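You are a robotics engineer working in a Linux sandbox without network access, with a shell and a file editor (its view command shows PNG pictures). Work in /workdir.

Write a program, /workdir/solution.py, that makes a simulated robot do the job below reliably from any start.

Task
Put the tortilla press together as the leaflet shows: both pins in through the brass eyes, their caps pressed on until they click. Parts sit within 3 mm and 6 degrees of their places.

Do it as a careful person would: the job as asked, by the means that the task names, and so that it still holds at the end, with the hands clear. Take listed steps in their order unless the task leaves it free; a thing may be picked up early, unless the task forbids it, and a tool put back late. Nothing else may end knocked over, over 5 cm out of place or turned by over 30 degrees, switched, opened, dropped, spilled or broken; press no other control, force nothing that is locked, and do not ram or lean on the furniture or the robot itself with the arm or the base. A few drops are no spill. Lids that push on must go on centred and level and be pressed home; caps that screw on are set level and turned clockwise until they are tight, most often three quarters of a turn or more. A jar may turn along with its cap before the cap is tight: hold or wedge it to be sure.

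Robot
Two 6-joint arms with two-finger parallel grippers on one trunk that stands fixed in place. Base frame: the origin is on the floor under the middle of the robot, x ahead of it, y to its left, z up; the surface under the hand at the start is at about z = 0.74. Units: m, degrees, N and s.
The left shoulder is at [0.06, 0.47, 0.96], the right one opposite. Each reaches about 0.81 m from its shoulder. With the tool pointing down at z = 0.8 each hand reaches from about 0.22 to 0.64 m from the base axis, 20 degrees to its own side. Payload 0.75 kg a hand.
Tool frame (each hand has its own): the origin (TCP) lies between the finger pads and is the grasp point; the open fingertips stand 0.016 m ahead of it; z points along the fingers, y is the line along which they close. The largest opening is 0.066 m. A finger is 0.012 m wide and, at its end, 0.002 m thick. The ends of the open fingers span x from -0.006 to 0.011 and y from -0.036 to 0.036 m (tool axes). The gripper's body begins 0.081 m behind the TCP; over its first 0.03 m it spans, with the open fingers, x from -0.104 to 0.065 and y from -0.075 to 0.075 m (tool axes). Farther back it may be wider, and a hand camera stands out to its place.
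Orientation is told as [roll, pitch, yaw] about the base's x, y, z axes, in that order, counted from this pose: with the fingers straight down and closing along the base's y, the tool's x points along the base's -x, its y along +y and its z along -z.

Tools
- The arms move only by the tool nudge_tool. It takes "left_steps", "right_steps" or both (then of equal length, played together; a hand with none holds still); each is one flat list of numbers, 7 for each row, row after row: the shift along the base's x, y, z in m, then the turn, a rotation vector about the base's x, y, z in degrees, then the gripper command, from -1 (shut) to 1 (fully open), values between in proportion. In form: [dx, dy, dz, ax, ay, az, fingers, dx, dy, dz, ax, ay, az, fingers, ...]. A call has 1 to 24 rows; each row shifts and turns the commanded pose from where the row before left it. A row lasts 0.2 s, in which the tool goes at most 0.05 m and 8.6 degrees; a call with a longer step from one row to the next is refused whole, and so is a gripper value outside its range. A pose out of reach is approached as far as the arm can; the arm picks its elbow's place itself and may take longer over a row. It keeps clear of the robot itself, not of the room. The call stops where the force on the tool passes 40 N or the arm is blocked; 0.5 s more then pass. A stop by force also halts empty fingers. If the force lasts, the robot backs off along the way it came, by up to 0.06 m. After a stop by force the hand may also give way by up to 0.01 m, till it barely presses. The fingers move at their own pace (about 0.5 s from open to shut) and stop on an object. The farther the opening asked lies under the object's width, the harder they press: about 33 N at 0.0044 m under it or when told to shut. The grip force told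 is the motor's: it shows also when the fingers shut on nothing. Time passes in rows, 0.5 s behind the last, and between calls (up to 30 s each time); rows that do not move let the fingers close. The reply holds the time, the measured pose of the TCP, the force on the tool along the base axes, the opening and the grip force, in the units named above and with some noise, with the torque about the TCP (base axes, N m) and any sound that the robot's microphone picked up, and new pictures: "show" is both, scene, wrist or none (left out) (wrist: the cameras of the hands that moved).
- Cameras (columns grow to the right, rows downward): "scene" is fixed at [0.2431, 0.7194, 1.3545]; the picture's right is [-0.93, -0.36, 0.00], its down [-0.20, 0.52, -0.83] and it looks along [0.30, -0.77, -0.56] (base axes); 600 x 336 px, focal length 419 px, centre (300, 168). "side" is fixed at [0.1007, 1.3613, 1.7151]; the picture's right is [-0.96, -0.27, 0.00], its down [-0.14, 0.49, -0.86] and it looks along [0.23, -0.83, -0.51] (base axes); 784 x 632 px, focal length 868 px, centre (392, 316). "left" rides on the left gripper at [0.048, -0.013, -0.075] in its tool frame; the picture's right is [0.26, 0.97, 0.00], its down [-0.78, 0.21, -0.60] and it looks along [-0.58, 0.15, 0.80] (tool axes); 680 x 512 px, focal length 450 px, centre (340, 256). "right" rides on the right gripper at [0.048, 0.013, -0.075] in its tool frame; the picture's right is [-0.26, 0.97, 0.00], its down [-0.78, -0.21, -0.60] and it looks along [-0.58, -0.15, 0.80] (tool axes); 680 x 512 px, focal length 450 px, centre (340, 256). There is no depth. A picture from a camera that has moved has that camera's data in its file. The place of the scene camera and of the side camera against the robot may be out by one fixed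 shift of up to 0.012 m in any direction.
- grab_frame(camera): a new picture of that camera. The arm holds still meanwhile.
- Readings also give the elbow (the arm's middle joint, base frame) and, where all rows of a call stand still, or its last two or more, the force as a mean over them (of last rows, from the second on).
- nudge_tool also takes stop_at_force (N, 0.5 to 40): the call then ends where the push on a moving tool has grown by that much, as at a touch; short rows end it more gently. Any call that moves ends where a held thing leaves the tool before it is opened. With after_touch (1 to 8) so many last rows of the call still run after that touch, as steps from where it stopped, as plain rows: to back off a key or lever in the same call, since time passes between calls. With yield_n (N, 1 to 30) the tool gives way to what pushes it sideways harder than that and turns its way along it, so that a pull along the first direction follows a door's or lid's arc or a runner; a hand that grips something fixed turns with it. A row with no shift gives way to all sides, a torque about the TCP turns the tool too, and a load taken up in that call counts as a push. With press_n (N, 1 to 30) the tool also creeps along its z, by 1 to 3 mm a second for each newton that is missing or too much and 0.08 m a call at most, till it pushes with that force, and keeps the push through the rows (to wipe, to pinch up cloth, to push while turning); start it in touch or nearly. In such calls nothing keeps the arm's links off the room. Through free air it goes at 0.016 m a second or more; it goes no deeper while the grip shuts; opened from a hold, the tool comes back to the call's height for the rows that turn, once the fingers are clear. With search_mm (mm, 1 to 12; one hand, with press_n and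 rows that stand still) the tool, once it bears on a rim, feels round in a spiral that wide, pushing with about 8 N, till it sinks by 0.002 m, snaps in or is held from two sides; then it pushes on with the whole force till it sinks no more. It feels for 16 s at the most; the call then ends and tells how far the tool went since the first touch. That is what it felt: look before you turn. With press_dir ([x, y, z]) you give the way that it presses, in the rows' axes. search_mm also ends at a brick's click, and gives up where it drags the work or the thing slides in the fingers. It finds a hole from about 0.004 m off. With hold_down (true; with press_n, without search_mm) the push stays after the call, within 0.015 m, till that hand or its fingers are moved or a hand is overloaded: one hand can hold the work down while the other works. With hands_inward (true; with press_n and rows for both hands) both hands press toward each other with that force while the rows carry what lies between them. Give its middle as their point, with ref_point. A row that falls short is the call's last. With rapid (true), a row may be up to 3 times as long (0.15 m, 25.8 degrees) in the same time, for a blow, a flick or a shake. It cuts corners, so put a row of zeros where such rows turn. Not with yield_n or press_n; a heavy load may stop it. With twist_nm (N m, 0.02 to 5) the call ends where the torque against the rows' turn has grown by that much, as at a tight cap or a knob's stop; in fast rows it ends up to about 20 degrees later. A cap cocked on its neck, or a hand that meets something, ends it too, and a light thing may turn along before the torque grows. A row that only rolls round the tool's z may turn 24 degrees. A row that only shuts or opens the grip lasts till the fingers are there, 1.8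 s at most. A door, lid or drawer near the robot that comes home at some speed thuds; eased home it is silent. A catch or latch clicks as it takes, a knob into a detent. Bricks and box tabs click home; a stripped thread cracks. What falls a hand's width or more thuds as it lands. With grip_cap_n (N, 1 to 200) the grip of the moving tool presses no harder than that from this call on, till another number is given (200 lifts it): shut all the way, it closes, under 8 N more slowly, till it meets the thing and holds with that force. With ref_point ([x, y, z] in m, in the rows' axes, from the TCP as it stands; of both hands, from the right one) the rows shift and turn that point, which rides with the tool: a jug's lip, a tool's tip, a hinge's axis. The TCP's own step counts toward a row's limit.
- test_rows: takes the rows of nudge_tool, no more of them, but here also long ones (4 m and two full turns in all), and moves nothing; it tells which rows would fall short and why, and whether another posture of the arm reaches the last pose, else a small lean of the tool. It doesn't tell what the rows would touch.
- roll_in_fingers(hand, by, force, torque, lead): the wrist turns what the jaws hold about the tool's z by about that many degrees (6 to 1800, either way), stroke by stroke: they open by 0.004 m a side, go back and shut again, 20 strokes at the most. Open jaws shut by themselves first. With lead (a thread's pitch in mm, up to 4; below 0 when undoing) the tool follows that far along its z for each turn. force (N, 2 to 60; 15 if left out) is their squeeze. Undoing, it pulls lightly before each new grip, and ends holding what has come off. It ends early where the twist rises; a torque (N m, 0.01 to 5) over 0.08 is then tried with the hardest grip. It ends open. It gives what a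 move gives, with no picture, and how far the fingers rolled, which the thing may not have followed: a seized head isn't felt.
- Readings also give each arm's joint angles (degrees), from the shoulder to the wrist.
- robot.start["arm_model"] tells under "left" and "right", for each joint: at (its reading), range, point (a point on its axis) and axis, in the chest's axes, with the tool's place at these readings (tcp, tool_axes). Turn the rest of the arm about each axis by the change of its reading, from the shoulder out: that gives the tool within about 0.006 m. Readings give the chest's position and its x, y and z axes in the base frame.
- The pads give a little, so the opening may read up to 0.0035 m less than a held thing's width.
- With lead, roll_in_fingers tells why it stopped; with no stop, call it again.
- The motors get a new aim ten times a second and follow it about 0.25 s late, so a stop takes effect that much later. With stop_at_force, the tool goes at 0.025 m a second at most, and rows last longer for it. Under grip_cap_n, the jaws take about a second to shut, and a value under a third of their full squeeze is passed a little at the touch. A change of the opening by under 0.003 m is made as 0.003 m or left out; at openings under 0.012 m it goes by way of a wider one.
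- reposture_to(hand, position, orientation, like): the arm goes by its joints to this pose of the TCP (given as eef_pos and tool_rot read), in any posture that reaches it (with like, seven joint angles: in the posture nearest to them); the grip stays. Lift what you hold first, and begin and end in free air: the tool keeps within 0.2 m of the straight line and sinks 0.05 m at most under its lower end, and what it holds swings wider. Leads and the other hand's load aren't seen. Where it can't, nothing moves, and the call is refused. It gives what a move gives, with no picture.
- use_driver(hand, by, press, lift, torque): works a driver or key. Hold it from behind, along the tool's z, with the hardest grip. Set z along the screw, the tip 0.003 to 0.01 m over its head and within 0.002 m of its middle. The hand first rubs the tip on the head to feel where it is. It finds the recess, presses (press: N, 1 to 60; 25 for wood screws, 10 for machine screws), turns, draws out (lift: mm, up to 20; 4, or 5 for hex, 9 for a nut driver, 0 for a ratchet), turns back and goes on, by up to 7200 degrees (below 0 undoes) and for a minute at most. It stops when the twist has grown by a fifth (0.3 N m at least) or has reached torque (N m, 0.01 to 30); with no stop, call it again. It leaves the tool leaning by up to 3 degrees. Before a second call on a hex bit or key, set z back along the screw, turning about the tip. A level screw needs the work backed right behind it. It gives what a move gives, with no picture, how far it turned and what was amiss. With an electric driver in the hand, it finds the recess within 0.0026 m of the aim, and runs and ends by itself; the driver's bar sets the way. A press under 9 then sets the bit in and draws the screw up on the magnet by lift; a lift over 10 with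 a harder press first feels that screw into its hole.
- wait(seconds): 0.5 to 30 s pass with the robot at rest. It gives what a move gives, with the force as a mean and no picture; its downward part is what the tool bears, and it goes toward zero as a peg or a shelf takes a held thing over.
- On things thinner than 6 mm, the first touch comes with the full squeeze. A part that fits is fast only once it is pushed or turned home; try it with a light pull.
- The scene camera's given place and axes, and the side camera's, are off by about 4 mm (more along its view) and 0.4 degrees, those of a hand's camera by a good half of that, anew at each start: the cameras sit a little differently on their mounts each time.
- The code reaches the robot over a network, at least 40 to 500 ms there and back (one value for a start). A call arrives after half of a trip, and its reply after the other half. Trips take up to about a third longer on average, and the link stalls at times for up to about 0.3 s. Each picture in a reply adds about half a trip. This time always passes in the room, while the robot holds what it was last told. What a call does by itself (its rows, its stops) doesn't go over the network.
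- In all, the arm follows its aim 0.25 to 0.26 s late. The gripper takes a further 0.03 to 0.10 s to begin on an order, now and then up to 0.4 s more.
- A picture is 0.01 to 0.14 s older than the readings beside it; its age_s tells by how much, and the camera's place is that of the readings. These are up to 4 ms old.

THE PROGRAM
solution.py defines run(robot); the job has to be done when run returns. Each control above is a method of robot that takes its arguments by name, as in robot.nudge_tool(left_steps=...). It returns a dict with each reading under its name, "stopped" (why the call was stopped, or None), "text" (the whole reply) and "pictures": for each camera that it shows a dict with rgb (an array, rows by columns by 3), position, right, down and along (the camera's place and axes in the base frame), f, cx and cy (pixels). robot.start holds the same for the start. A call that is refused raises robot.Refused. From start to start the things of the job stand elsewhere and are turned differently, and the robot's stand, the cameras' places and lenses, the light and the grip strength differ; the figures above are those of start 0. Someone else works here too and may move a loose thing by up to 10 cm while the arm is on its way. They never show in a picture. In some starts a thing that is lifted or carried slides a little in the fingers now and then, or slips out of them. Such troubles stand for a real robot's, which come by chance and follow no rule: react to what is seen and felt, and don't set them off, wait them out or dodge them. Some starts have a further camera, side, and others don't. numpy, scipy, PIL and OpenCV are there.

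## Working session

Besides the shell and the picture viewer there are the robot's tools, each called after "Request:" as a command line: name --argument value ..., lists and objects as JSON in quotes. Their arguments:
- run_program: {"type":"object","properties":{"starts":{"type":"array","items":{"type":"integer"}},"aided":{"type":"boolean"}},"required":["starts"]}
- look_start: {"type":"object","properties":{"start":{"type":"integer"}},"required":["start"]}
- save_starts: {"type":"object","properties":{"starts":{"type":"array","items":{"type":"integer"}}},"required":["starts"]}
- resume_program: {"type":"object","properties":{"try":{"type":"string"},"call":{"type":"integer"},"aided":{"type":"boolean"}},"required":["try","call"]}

Start 0 reads:
time: 0.0
left_eef_pos: [0.3502, 0.0448, 1.0213]
left_tool_rot: [1.1, 0.7, -0.2]
left_ft_force: [-0.3, -0.2, 0.4]
left_wrist_torque: [-0.03, 0.03, 0.03]
left_gripper_width: 0.0661
left_grip_force: 0.0
left_joint angles: [55.7, 35.9, 0.0, 43.9, 0.0, 101.5, 55.4]
left_elbow: [0.1861, 0.285, 1.1681]
right_eef_pos: [0.3502, -0.2271, 1.0545]
right_tool_rot: [-0.8, 1.0, 0.2]
right_ft_force: [0.4, -0.7, 1.2]
right_wrist_torque: [-0.01, -0.01, -0.01]
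right_gripper_width: 0.0661
right_grip_force: 0.1
right_joint angles: [39.9, 4.5, 0.0, 85.5, 0.0, 91.2, 39.6]
right_elbow: [0.1241, -0.4171, 1.2539]
chest position: [-0.0, -0.0002, 0.96]
chest axes: [[1.0, 0.0, 0.0], [0.0, 1.0, 0.0], [0.0, 0.0, 1.0]]
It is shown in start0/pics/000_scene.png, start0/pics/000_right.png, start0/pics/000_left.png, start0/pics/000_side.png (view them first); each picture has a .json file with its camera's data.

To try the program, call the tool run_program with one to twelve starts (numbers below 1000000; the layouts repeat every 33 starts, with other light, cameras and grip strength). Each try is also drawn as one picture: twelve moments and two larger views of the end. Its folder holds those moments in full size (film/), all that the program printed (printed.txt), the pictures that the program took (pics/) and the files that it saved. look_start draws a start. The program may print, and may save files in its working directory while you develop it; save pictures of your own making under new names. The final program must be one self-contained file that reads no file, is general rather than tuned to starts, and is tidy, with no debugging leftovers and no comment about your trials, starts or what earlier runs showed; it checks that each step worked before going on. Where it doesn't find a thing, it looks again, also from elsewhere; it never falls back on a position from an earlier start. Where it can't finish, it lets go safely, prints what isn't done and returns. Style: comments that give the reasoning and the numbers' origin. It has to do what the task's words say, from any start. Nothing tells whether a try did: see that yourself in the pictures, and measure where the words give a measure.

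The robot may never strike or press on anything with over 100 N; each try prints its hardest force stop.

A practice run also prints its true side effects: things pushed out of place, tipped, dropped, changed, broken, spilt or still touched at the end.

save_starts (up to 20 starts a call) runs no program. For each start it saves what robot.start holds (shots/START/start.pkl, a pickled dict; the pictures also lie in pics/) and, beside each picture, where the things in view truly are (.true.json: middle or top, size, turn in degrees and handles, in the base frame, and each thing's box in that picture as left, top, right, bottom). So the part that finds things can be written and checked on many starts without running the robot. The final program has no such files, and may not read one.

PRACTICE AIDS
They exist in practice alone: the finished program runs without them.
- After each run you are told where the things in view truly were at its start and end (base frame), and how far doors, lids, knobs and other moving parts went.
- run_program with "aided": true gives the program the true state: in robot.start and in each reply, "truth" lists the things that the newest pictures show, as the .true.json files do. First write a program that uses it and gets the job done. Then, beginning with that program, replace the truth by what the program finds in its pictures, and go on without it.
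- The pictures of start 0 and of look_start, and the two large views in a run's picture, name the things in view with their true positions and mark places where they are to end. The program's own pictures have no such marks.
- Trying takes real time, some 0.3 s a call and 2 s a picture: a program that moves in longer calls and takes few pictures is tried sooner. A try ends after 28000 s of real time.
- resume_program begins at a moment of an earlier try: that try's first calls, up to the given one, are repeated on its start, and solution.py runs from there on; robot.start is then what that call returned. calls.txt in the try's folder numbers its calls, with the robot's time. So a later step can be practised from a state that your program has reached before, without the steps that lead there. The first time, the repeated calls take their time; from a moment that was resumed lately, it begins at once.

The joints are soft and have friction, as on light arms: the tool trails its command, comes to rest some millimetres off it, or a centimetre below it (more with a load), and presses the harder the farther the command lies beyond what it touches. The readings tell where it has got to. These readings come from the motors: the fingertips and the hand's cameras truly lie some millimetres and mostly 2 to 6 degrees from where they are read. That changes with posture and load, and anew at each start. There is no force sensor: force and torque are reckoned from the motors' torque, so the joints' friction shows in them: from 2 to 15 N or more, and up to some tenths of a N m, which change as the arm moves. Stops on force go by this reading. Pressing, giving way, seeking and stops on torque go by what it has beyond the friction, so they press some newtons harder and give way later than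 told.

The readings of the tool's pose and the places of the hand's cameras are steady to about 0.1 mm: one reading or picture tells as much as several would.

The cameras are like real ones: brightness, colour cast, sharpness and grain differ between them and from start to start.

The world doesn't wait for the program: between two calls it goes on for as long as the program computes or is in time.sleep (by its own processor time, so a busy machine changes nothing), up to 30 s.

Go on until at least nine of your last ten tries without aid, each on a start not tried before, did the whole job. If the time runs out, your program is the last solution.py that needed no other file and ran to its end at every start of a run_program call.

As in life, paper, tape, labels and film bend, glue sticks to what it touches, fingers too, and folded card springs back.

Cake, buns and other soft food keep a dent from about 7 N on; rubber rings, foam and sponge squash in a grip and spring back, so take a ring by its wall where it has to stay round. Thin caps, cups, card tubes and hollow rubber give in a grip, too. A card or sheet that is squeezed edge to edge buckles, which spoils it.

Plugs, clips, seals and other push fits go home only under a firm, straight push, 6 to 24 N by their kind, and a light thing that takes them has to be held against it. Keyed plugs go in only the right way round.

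```bash
cd /workdir; ls -laR . | head -60; cat start0/pics/*.json; nproc; free -g; python3 -V
```

```text
.:
total 16
drwxr-xr-x  4 agent agent 4096 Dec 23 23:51 .
drwxr-xr-x 22 root  root  4096 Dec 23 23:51 ..
drwxr-xr-x  2 agent agent 4096 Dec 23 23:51 pics
drwxr-xr-x  3 agent agent 4096 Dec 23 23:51 start0

./pics:
total 8
drwxr-xr-x 2 agent agent 4096 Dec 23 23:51 .
drwxr-xr-x 4 agent agent 4096 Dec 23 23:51 ..

./start0:
total 12
drwxr-xr-x 3 agent agent 4096 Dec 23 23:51 .
drwxr-xr-x 4 agent agent 4096 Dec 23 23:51 ..
drwxr-xr-x 2 agent agent 4096 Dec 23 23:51 pics

./start0/pics:
total 1744
drwxr-xr-x 2 agent agent   4096 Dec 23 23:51 .
drwxr-xr-x 3 agent agent   4096 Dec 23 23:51 ..
-rw-r--r-- 1 agent agent    197 Jan  1  1970 000_left.json
-rw-r--r-- 1 agent agent 400633 Jan  1  1970 000_left.png
-rw-r--r-- 1 agent agent    198 Jan  1  1970 000_right.json
-rw-r--r-- 1 agent agent 411620 Jan  1  1970 000_right.png
-rw-r--r-- 1 agent agent    195 Jan  1  1970 000_scene.json
-rw-r--r-- 1 agent agent 350401 Jan  1  1970 000_scene.png
-rw-r--r-- 1 agent agent    199 Jan  1  1970 000_side.json
-rw-r--r-- 1 agent agent 591647 Jan  1  1970 000_side.png
{"position": [0.3034, 0.0306, 1.0974], "right": [-0.2526, 0.9673, 0.0206], "down": [0.7846, 0.1923, 0.5893], "along": [0.5661, 0.165, -0.8077], "f": 449.9, "cx": 340.0, "cy": 256.0, "age_s": 0.031}{"position": [0.304, -0.2139, 1.1307], "right": [0.2517, 0.9676, -0.0192], "down": [0.787, -0.1931, 0.586], "along": [0.5632, -0.1626, -0.8102], "f": 449.9, "cx": 340.0, "cy": 256.0, "age_s": 0.029}{"position": [0.2431, 0.7194, 1.3545], "right": [-0.9321, -0.3623, 0.0], "down": [-0.203, 0.5224, -0.8282], "along": [0.3, -0.7719, -0.5604], "f": 418.7, "cx": 300.0, "cy": 168.0, "age_s": 0.043}{"position": [0.1007, 1.3613, 1.7151],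 "right": [-0.9636, -0.2675, 0.0], "down": [-0.1366, 0.4923, -0.8596], "along": [0.2299, -0.8283, -0.5109], "f": 868.2, "cx": 392.0, "cy": 316.0, "age_s": 0.029}2
               total        used        free      shared  buff/cache   available
Mem:               3           0           3           0           0           3
Swap:              0           0           0
Python 3.13.15
```

View /workdir/start0/pics/000_scene.png

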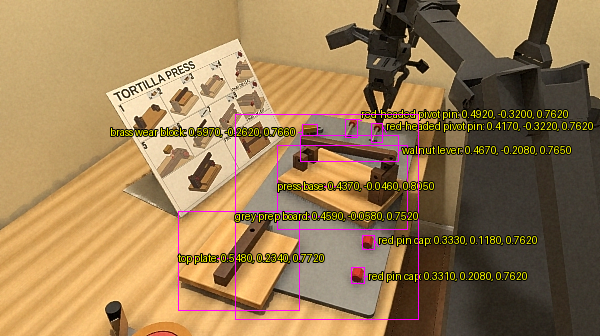

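View /workdir/start0/pics/000_right.png

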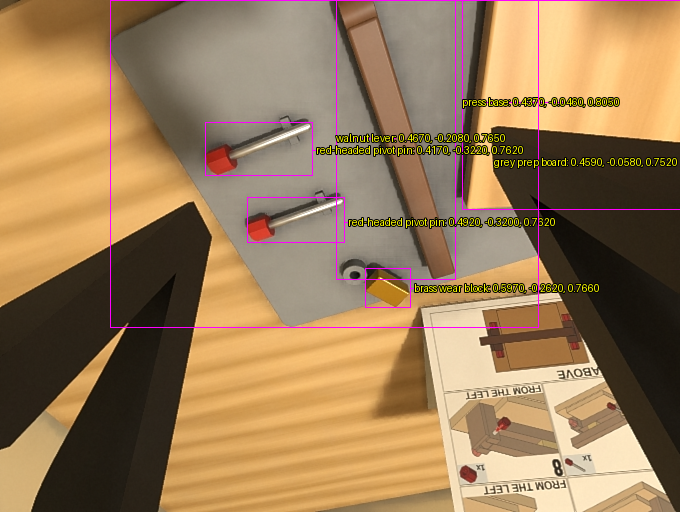

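View /workdir/start0/pics/000_left.png

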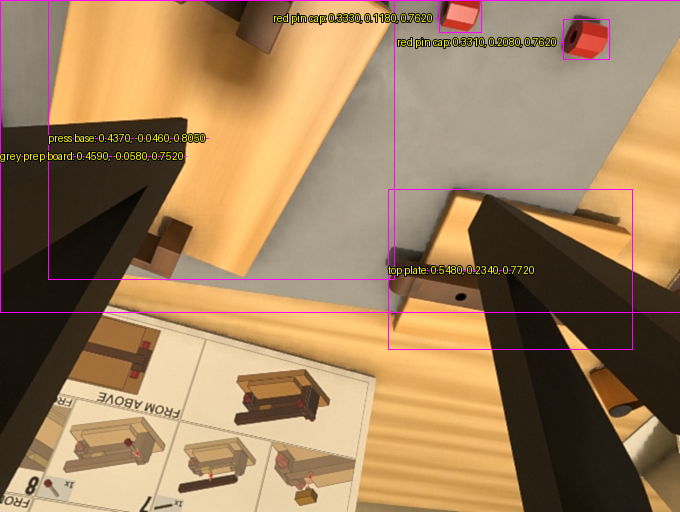

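View /workdir/start0/pics/000_side.png

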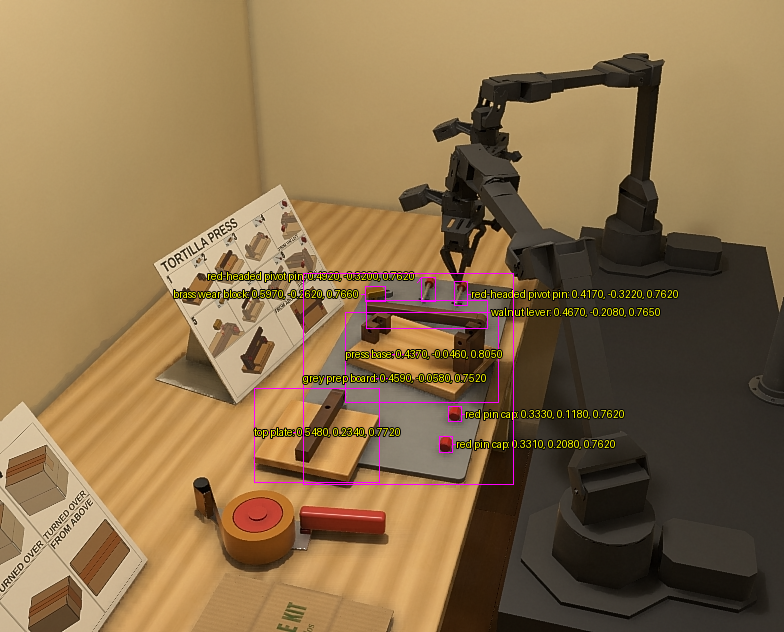

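Request:
save_starts --starts '[0,1,2,3,4,5,6,7,8,9,10,11,12,13,14,15,16,17,18,19]'

```text
shots/0: start.pkl, pics/000_scene.true.json, pics/000_right.true.json, pics/000_left.true.json, pics/000_side.true.json
shots/1: start.pkl, pics/000_scene.true.json, pics/000_right.true.json, pics/000_left.true.json, pics/000_side.true.json
shots/2: start.pkl, pics/000_scene.true.json, pics/000_right.true.json, pics/000_left.true.json, pics/000_side.true.json
shots/3: start.pkl, pics/000_scene.true.json, pics/000_right.true.json, pics/000_left.true.json, pics/000_side.true.json
shots/4: start.pkl, pics/000_scene.true.json, pics/000_right.true.json, pics/000_left.true.json, pics/000_side.true.json
shots/5: start.pkl, pics/000_scene.true.json, pics/000_right.true.json, pics/000_left.true.json, pics/000_side.true.json
shots/6: start.pkl, pics/000_scene.true.json, pics/000_right.true.json, pics/000_left.true.json, pics/000_side.true.json
shots/7: start.pkl, pics/000_scene.true.json, pics/000_right.true.json, pics/000_left.true.json, pics/000_side.true.json
shots/8: start.pkl, pics/000_scene.true.json, pics/000_right.true.json, pics/000_left.true.json, pics/000_side.true.json
shots/9: start.pkl, pics/000_scene.true.json, pics/000_right.true.json, pics/000_left.true.json, pics/000_side.true.json
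shots/10: start.pkl, pics/000_scene.true.json, pics/000_right.true.json, pics/000_left.true.json, pics/000_side.true.json
shots/11: start.pkl, pics/000_scene.true.json, pics/000_right.true.json, pics/000_left.true.json, pics/000_side.true.json
shots/12: start.pkl, pics/000_scene.true.json, pics/000_right.true.json, pics/000_left.true.json, pics/000_side.true.json
shots/13: start.pkl, pics/000_scene.true.json, pics/000_right.true.json, pics/000_left.true.json, pics/000_side.true.json
shots/14: start.pkl, pics/000_scene.true.json, pics/000_right.true.json, pics/000_left.true.json, pics/000_side.true.json
shots/15: start.pkl, pics/000_scene.true.json, pics/000_right.true.json, pics/000_left.true.json, pics/000_side.true.json
shots/16: start.pkl, pics/000_scene.true.json, pics/000_right.true.json, pics/000_left.true.json, pics/000_side.true.json
shots/17: start.pkl, pics/000_scene.true.json, pics/000_right.true.json, pics/000_left.true.json, pics/000_side.true.json
shots/18: start.pkl, pics/000_scene.true.json, pics/000_right.true.json, pics/000_left.true.json, pics/000_side.true.json
shots/19: start.pkl, pics/000_scene.true.json, pics/000_right.true.json, pics/000_left.true.json, pics/000_side.true.json
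```

Request:
save_starts --starts '[20,21,22,23,24,25,26,27,28,29,30,31,32]'

```text
shots/20: start.pkl, pics/000_scene.true.json, pics/000_right.true.json, pics/000_left.true.json, pics/000_side.true.json
shots/21: start.pkl, pics/000_scene.true.json, pics/000_right.true.json, pics/000_left.true.json, pics/000_side.true.json
shots/22: start.pkl, pics/000_scene.true.json, pics/000_right.true.json, pics/000_left.true.json, pics/000_side.true.json
shots/23: start.pkl, pics/000_scene.true.json, pics/000_right.true.json, pics/000_left.true.json, pics/000_side.true.json
shots/24: start.pkl, pics/000_scene.true.json, pics/000_right.true.json, pics/000_left.true.json, pics/000_side.true.json
shots/25: start.pkl, pics/000_scene.true.json, pics/000_right.true.json, pics/000_left.true.json, pics/000_side.true.json
shots/26: start.pkl, pics/000_scene.true.json, pics/000_right.true.json, pics/000_left.true.json, pics/000_side.true.json
shots/27: start.pkl, pics/000_scene.true.json, pics/000_right.true.json, pics/000_left.true.json, pics/000_side.true.json
shots/28: start.pkl, pics/000_scene.true.json, pics/000_right.true.json, pics/000_left.true.json, pics/000_side.true.json
shots/29: start.pkl, pics/000_scene.true.json, pics/000_right.true.json, pics/000_left.true.json, pics/000_side.true.json
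shots/30: start.pkl, pics/000_scene.true.json, pics/000_right.true.json, pics/000_left.true.json, pics/000_side.true.json
shots/31: start.pkl, pics/000_scene.true.json, pics/000_right.true.json, pics/000_left.true.json, pics/000_side.true.json
shots/32: start.pkl, pics/000_scene.true.json, pics/000_right.true.json, pics/000_left.true.json, pics/000_side.true.json
```

```bash
cd /workdir; ls -R shots/0; cat shots/0/pics/000_scene.true.json; echo; python3 -c "
import pickle,pprint
d=pickle.load(open('shots/0/start.pkl','rb'))
for k,v in d.items():
    if k!='pictures': print(k, ':', v)
for k,v in d['pictures'].items():
    print(k,{a:(b if a!='rgb' else b.shape) for a,b in v.items()})
"; pip list 2>/dev/null
```

```text
shots/0:
pics
start.pkl

shots/0/pics:
000_left.json
000_left.png
000_left.true.json
000_right.json
000_right.png
000_right.true.json
000_scene.json
000_scene.png
000_scene.true.json
000_side.json
000_side.png
000_side.true.json
{"time_s": 0.0, "things": [{"name": "press base", "centre": [0.437, -0.046, 0.805], "size": [0.18, 0.25, 0.107], "yaw": -107.0, "tilt": 0, "foot_top_z": [0.752, 0.859], "box": [277, 145, 407, 229]}, {"name": "top plate", "centre": [0.548, 0.234, 0.772], "size": [0.17, 0.2, 0.04], "yaw": 179.0, "tilt": 0, "foot_top_z": [0.752, 0.792], "box": [178, 211, 299, 310]}, {"name": "brass wear block", "centre": [0.597, -0.262, 0.766], "size": [0.024, 0.04, 0.028], "yaw": -54.0, "tilt": 0, "foot_top_z": [0.752, 0.78], "box": [302, 124, 317, 135]}, {"name": "walnut lever", "centre": [0.467, -0.208, 0.765], "size": [0.024, 0.263, 0.026], "yaw": -88.0, "tilt": 0, "foot_top_z": [0.752, 0.778], "box": [300, 135, 398, 161]}, {"name": "red-headed pivot pin", "centre": [0.492, -0.32, 0.762], "size": [0.02, 0.02, 0.094], "yaw": 174.0, "tilt": 90, "foot_top_z":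 [0.752, 0.772], "box": [345, 119, 357, 137]}, {"name": "red-headed pivot pin", "centre": [0.417, -0.322, 0.762], "size": [0.02, 0.02, 0.094], "yaw": 174.0, "tilt": 90, "foot_top_z": [0.752, 0.772], "box": [371, 123, 382, 142]}, {"name": "red pin cap", "centre": [0.331, 0.208, 0.762], "size": [0.02, 0.02, 0.02], "yaw": 176.0, "tilt": 90, "foot_top_z": [0.752, 0.772], "box": [351, 267, 364, 283]}, {"name": "red pin cap", "centre": [0.333, 0.118, 0.762], "size": [0.02, 0.02, 0.02], "yaw": 176.0, "tilt": 90, "foot_top_z": [0.752, 0.772], "box": [362, 235, 374, 249]}, {"name": "grey prep board", "centre": [0.459, -0.058, 0.752], "size": [0.68, 0.33, 0.025], "yaw": -88.0, "tilt": 0, "foot_top_z": [0.74, 0.765], "box": [235, 114, 418, 319]}]}
stopped : None
text : time: 0.0
left_eef_pos: [0.3502, 0.0448, 1.0213]
left_tool_rot: [1.1, 0.7, -0.2]
left_ft_force: [-0.3, -0.2, 0.4]
left_wrist_torque: [-0.03, 0.03, 0.03]
left_gripper_width: 0.0661
left_grip_force: 0.0
left_joint angles: [55.7, 35.9, 0.0, 43.9, 0.0, 101.5, 55.4]
left_elbow: [0.1861, 0.285, 1.1681]
right_eef_pos: [0.3502, -0.2271, 1.0545]
right_tool_rot: [-0.8, 1.0, 0.2]
right_ft_force: [0.4, -0.7, 1.2]
right_wrist_torque: [-0.01, -0.01, -0.01]
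right_gripper_width: 0.0661
right_grip_force: 0.1
right_joint angles: [39.9, 4.5, 0.0, 85.5, 0.0, 91.2, 39.6]
right_elbow: [0.1241, -0.4171, 1.2539]
chest position: [-0.0, -0.0002, 0.96]
chest axes: [[1.0, 0.0, 0.0], [0.0, 1.0, 0.0], [0.0, 0.0, 1.0]]
time : 0.0
left_eef_pos : [0.3502, 0.0448, 1.0213]
left_tool_rot : [1.1, 0.7, -0.2]
left_ft_force : [-0.3, -0.2, 0.4]
left_wrist_torque : [-0.03, 0.03, 0.03]
left_gripper_width : 0.0661
left_grip_force : 0.0
left_joint angles : [55.7, 35.9, 0.0, 43.9, 0.0, 101.5, 55.4]
left_elbow : [0.1861, 0.285, 1.1681]
right_eef_pos : [0.3502, -0.2271, 1.0545]
right_tool_rot : [-0.8, 1.0, 0.2]
right_ft_force : [0.4, -0.7, 1.2]
right_wrist_torque : [-0.01, -0.01, -0.01]
right_gripper_width : 0.0661
right_grip_force : 0.1
right_joint angles : [39.9, 4.5, 0.0, 85.5, 0.0, 91.2, 39.6]
right_elbow : [0.1241, -0.4171, 1.2539]
chest position : [-0.0, -0.0002, 0.96]
chest axes : [[1.0, 0.0, 0.0], [0.0, 1.0, 0.0], [0.0, 0.0, 1.0]]
arm_model : {'left': {'at': [55.68, 35.91, 0.0, 43.94, 0.03, 101.49, 55.42], 'range': [[-175.0, 175.0], [-104.0, 70.0], [0.0, 0.0], [2.0, 178.0], [-175.0, 175.0], [-105.0, 126.0], [-175.0, 175.0]], 'point': [[0.06, 0.47, -0.048], [0.06, 0.47, 0.0], [0.06, 0.47, 0.0], [0.1864, 0.2849, 0.2081], [0.2974, 0.1223, 0.2433], [0.3529, 0.041, 0.261], [0.3515, 0.043, 0.1562]], 'axis': [[0.0, 0.0, -1.0], [0.8259, 0.5639, 0.0], [0.0, 0.0, 0.0], [0.8259, 0.5639, 0.0], [-0.555, 0.8129, -0.1763], [0.8259, 0.5638, -0.0005], [0.0135, -0.019, 0.9997]], 'slides': [False, False, False, False, False, False, False], 'tcp': [0.3503, 0.0448, 0.0613], 'tool_axes': [[-0.9999, 0.0036, 0.0128], [0.0038, 0.9998, 0.0189], [-0.0127, 0.0189, -0.9997]]}, 'right': {'at': [39.9, 4.49, 0.0, 85.55, 0.03, 91.24, 39.62], 'range': [[-175.0, 175.0], [-104.0, 70.0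], [0.0, 0.0], [2.0, 178.0], [-175.0, 175.0], [-105.0, 126.0], [-175.0, 175.0]], 'point': [[0.06, -0.47, -0.0481], [0.06, -0.47, 0.0], [0.06, -0.47, 0.0], [0.1236, -0.4169, 0.2944], [0.277, -0.2886, 0.2943], [0.3537, -0.2244, 0.2942], [0.3519, -0.2259, 0.1895]], 'axis': [[0.0, 0.0, 1.0], [-0.6415, 0.7672, 0.0], [0.0, 0.0, 0.0], [-0.6415, 0.7672, 0.0], [0.7672, 0.6415, -0.0006], [-0.6415, 0.7672, 0.0005], [-0.0174, -0.0139, -0.9998]], 'slides': [False, False, False, False, False, False, False], 'tcp': [0.3503, -0.2272, 0.0945], 'tool_axes': [[-0.9999, -0.004, 0.0167], [-0.0042, 0.9999, -0.0138], [-0.0166, -0.0139, -0.9998]]}}
scene {'position': array([0.2431, 0.7194, 1.3545]), 'right': array([-0.9321, -0.3623,  0.    ]), 'down': array([-0.203 ,  0.5224, -0.8282]), 'along': array([ 0.3   , -0.7719, -0.5604]), 'f': 418.7, 'cx': 300.0, 'cy': 168.0, 'age_s': 0.043, 'rgb': (336, 600, 3)}
right {'position': array([ 0.304 , -0.2139,  1.1307]), 'right': array([ 0.2517,  0.9676, -0.0192]), 'down': array([ 0.787 , -0.1931,  0.586 ]), 'along': array([ 0.5632, -0.1626, -0.8102]), 'f': 449.9, 'cx': 340.0, 'cy': 256.0, 'age_s': 0.029, 'rgb': (512, 680, 3)}
left {'position': array([0.3034, 0.0306, 1.0974]), 'right': array([-0.2526,  0.9673,  0.0206]), 'down': array([0.7846, 0.1923, 0.5893]), 'along': array([ 0.5661,  0.165 , -0.8077]), 'f': 449.9, 'cx': 340.0, 'cy': 256.0, 'age_s': 0.031, 'rgb': (512, 680, 3)}
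side {'position': array([0.1007, 1.3613, 1.7151]), 'right': array([-0.9636, -0.2675,  0.    ]), 'down': array([-0.1366,  0.4923, -0.8596]), 'along': array([ 0.2299, -0.8283, -0.5109]), 'f': 868.2, 'cx': 392.0, 'cy': 316.0, 'age_s': 0.029, 'rgb': (632, 784, 3)}
```

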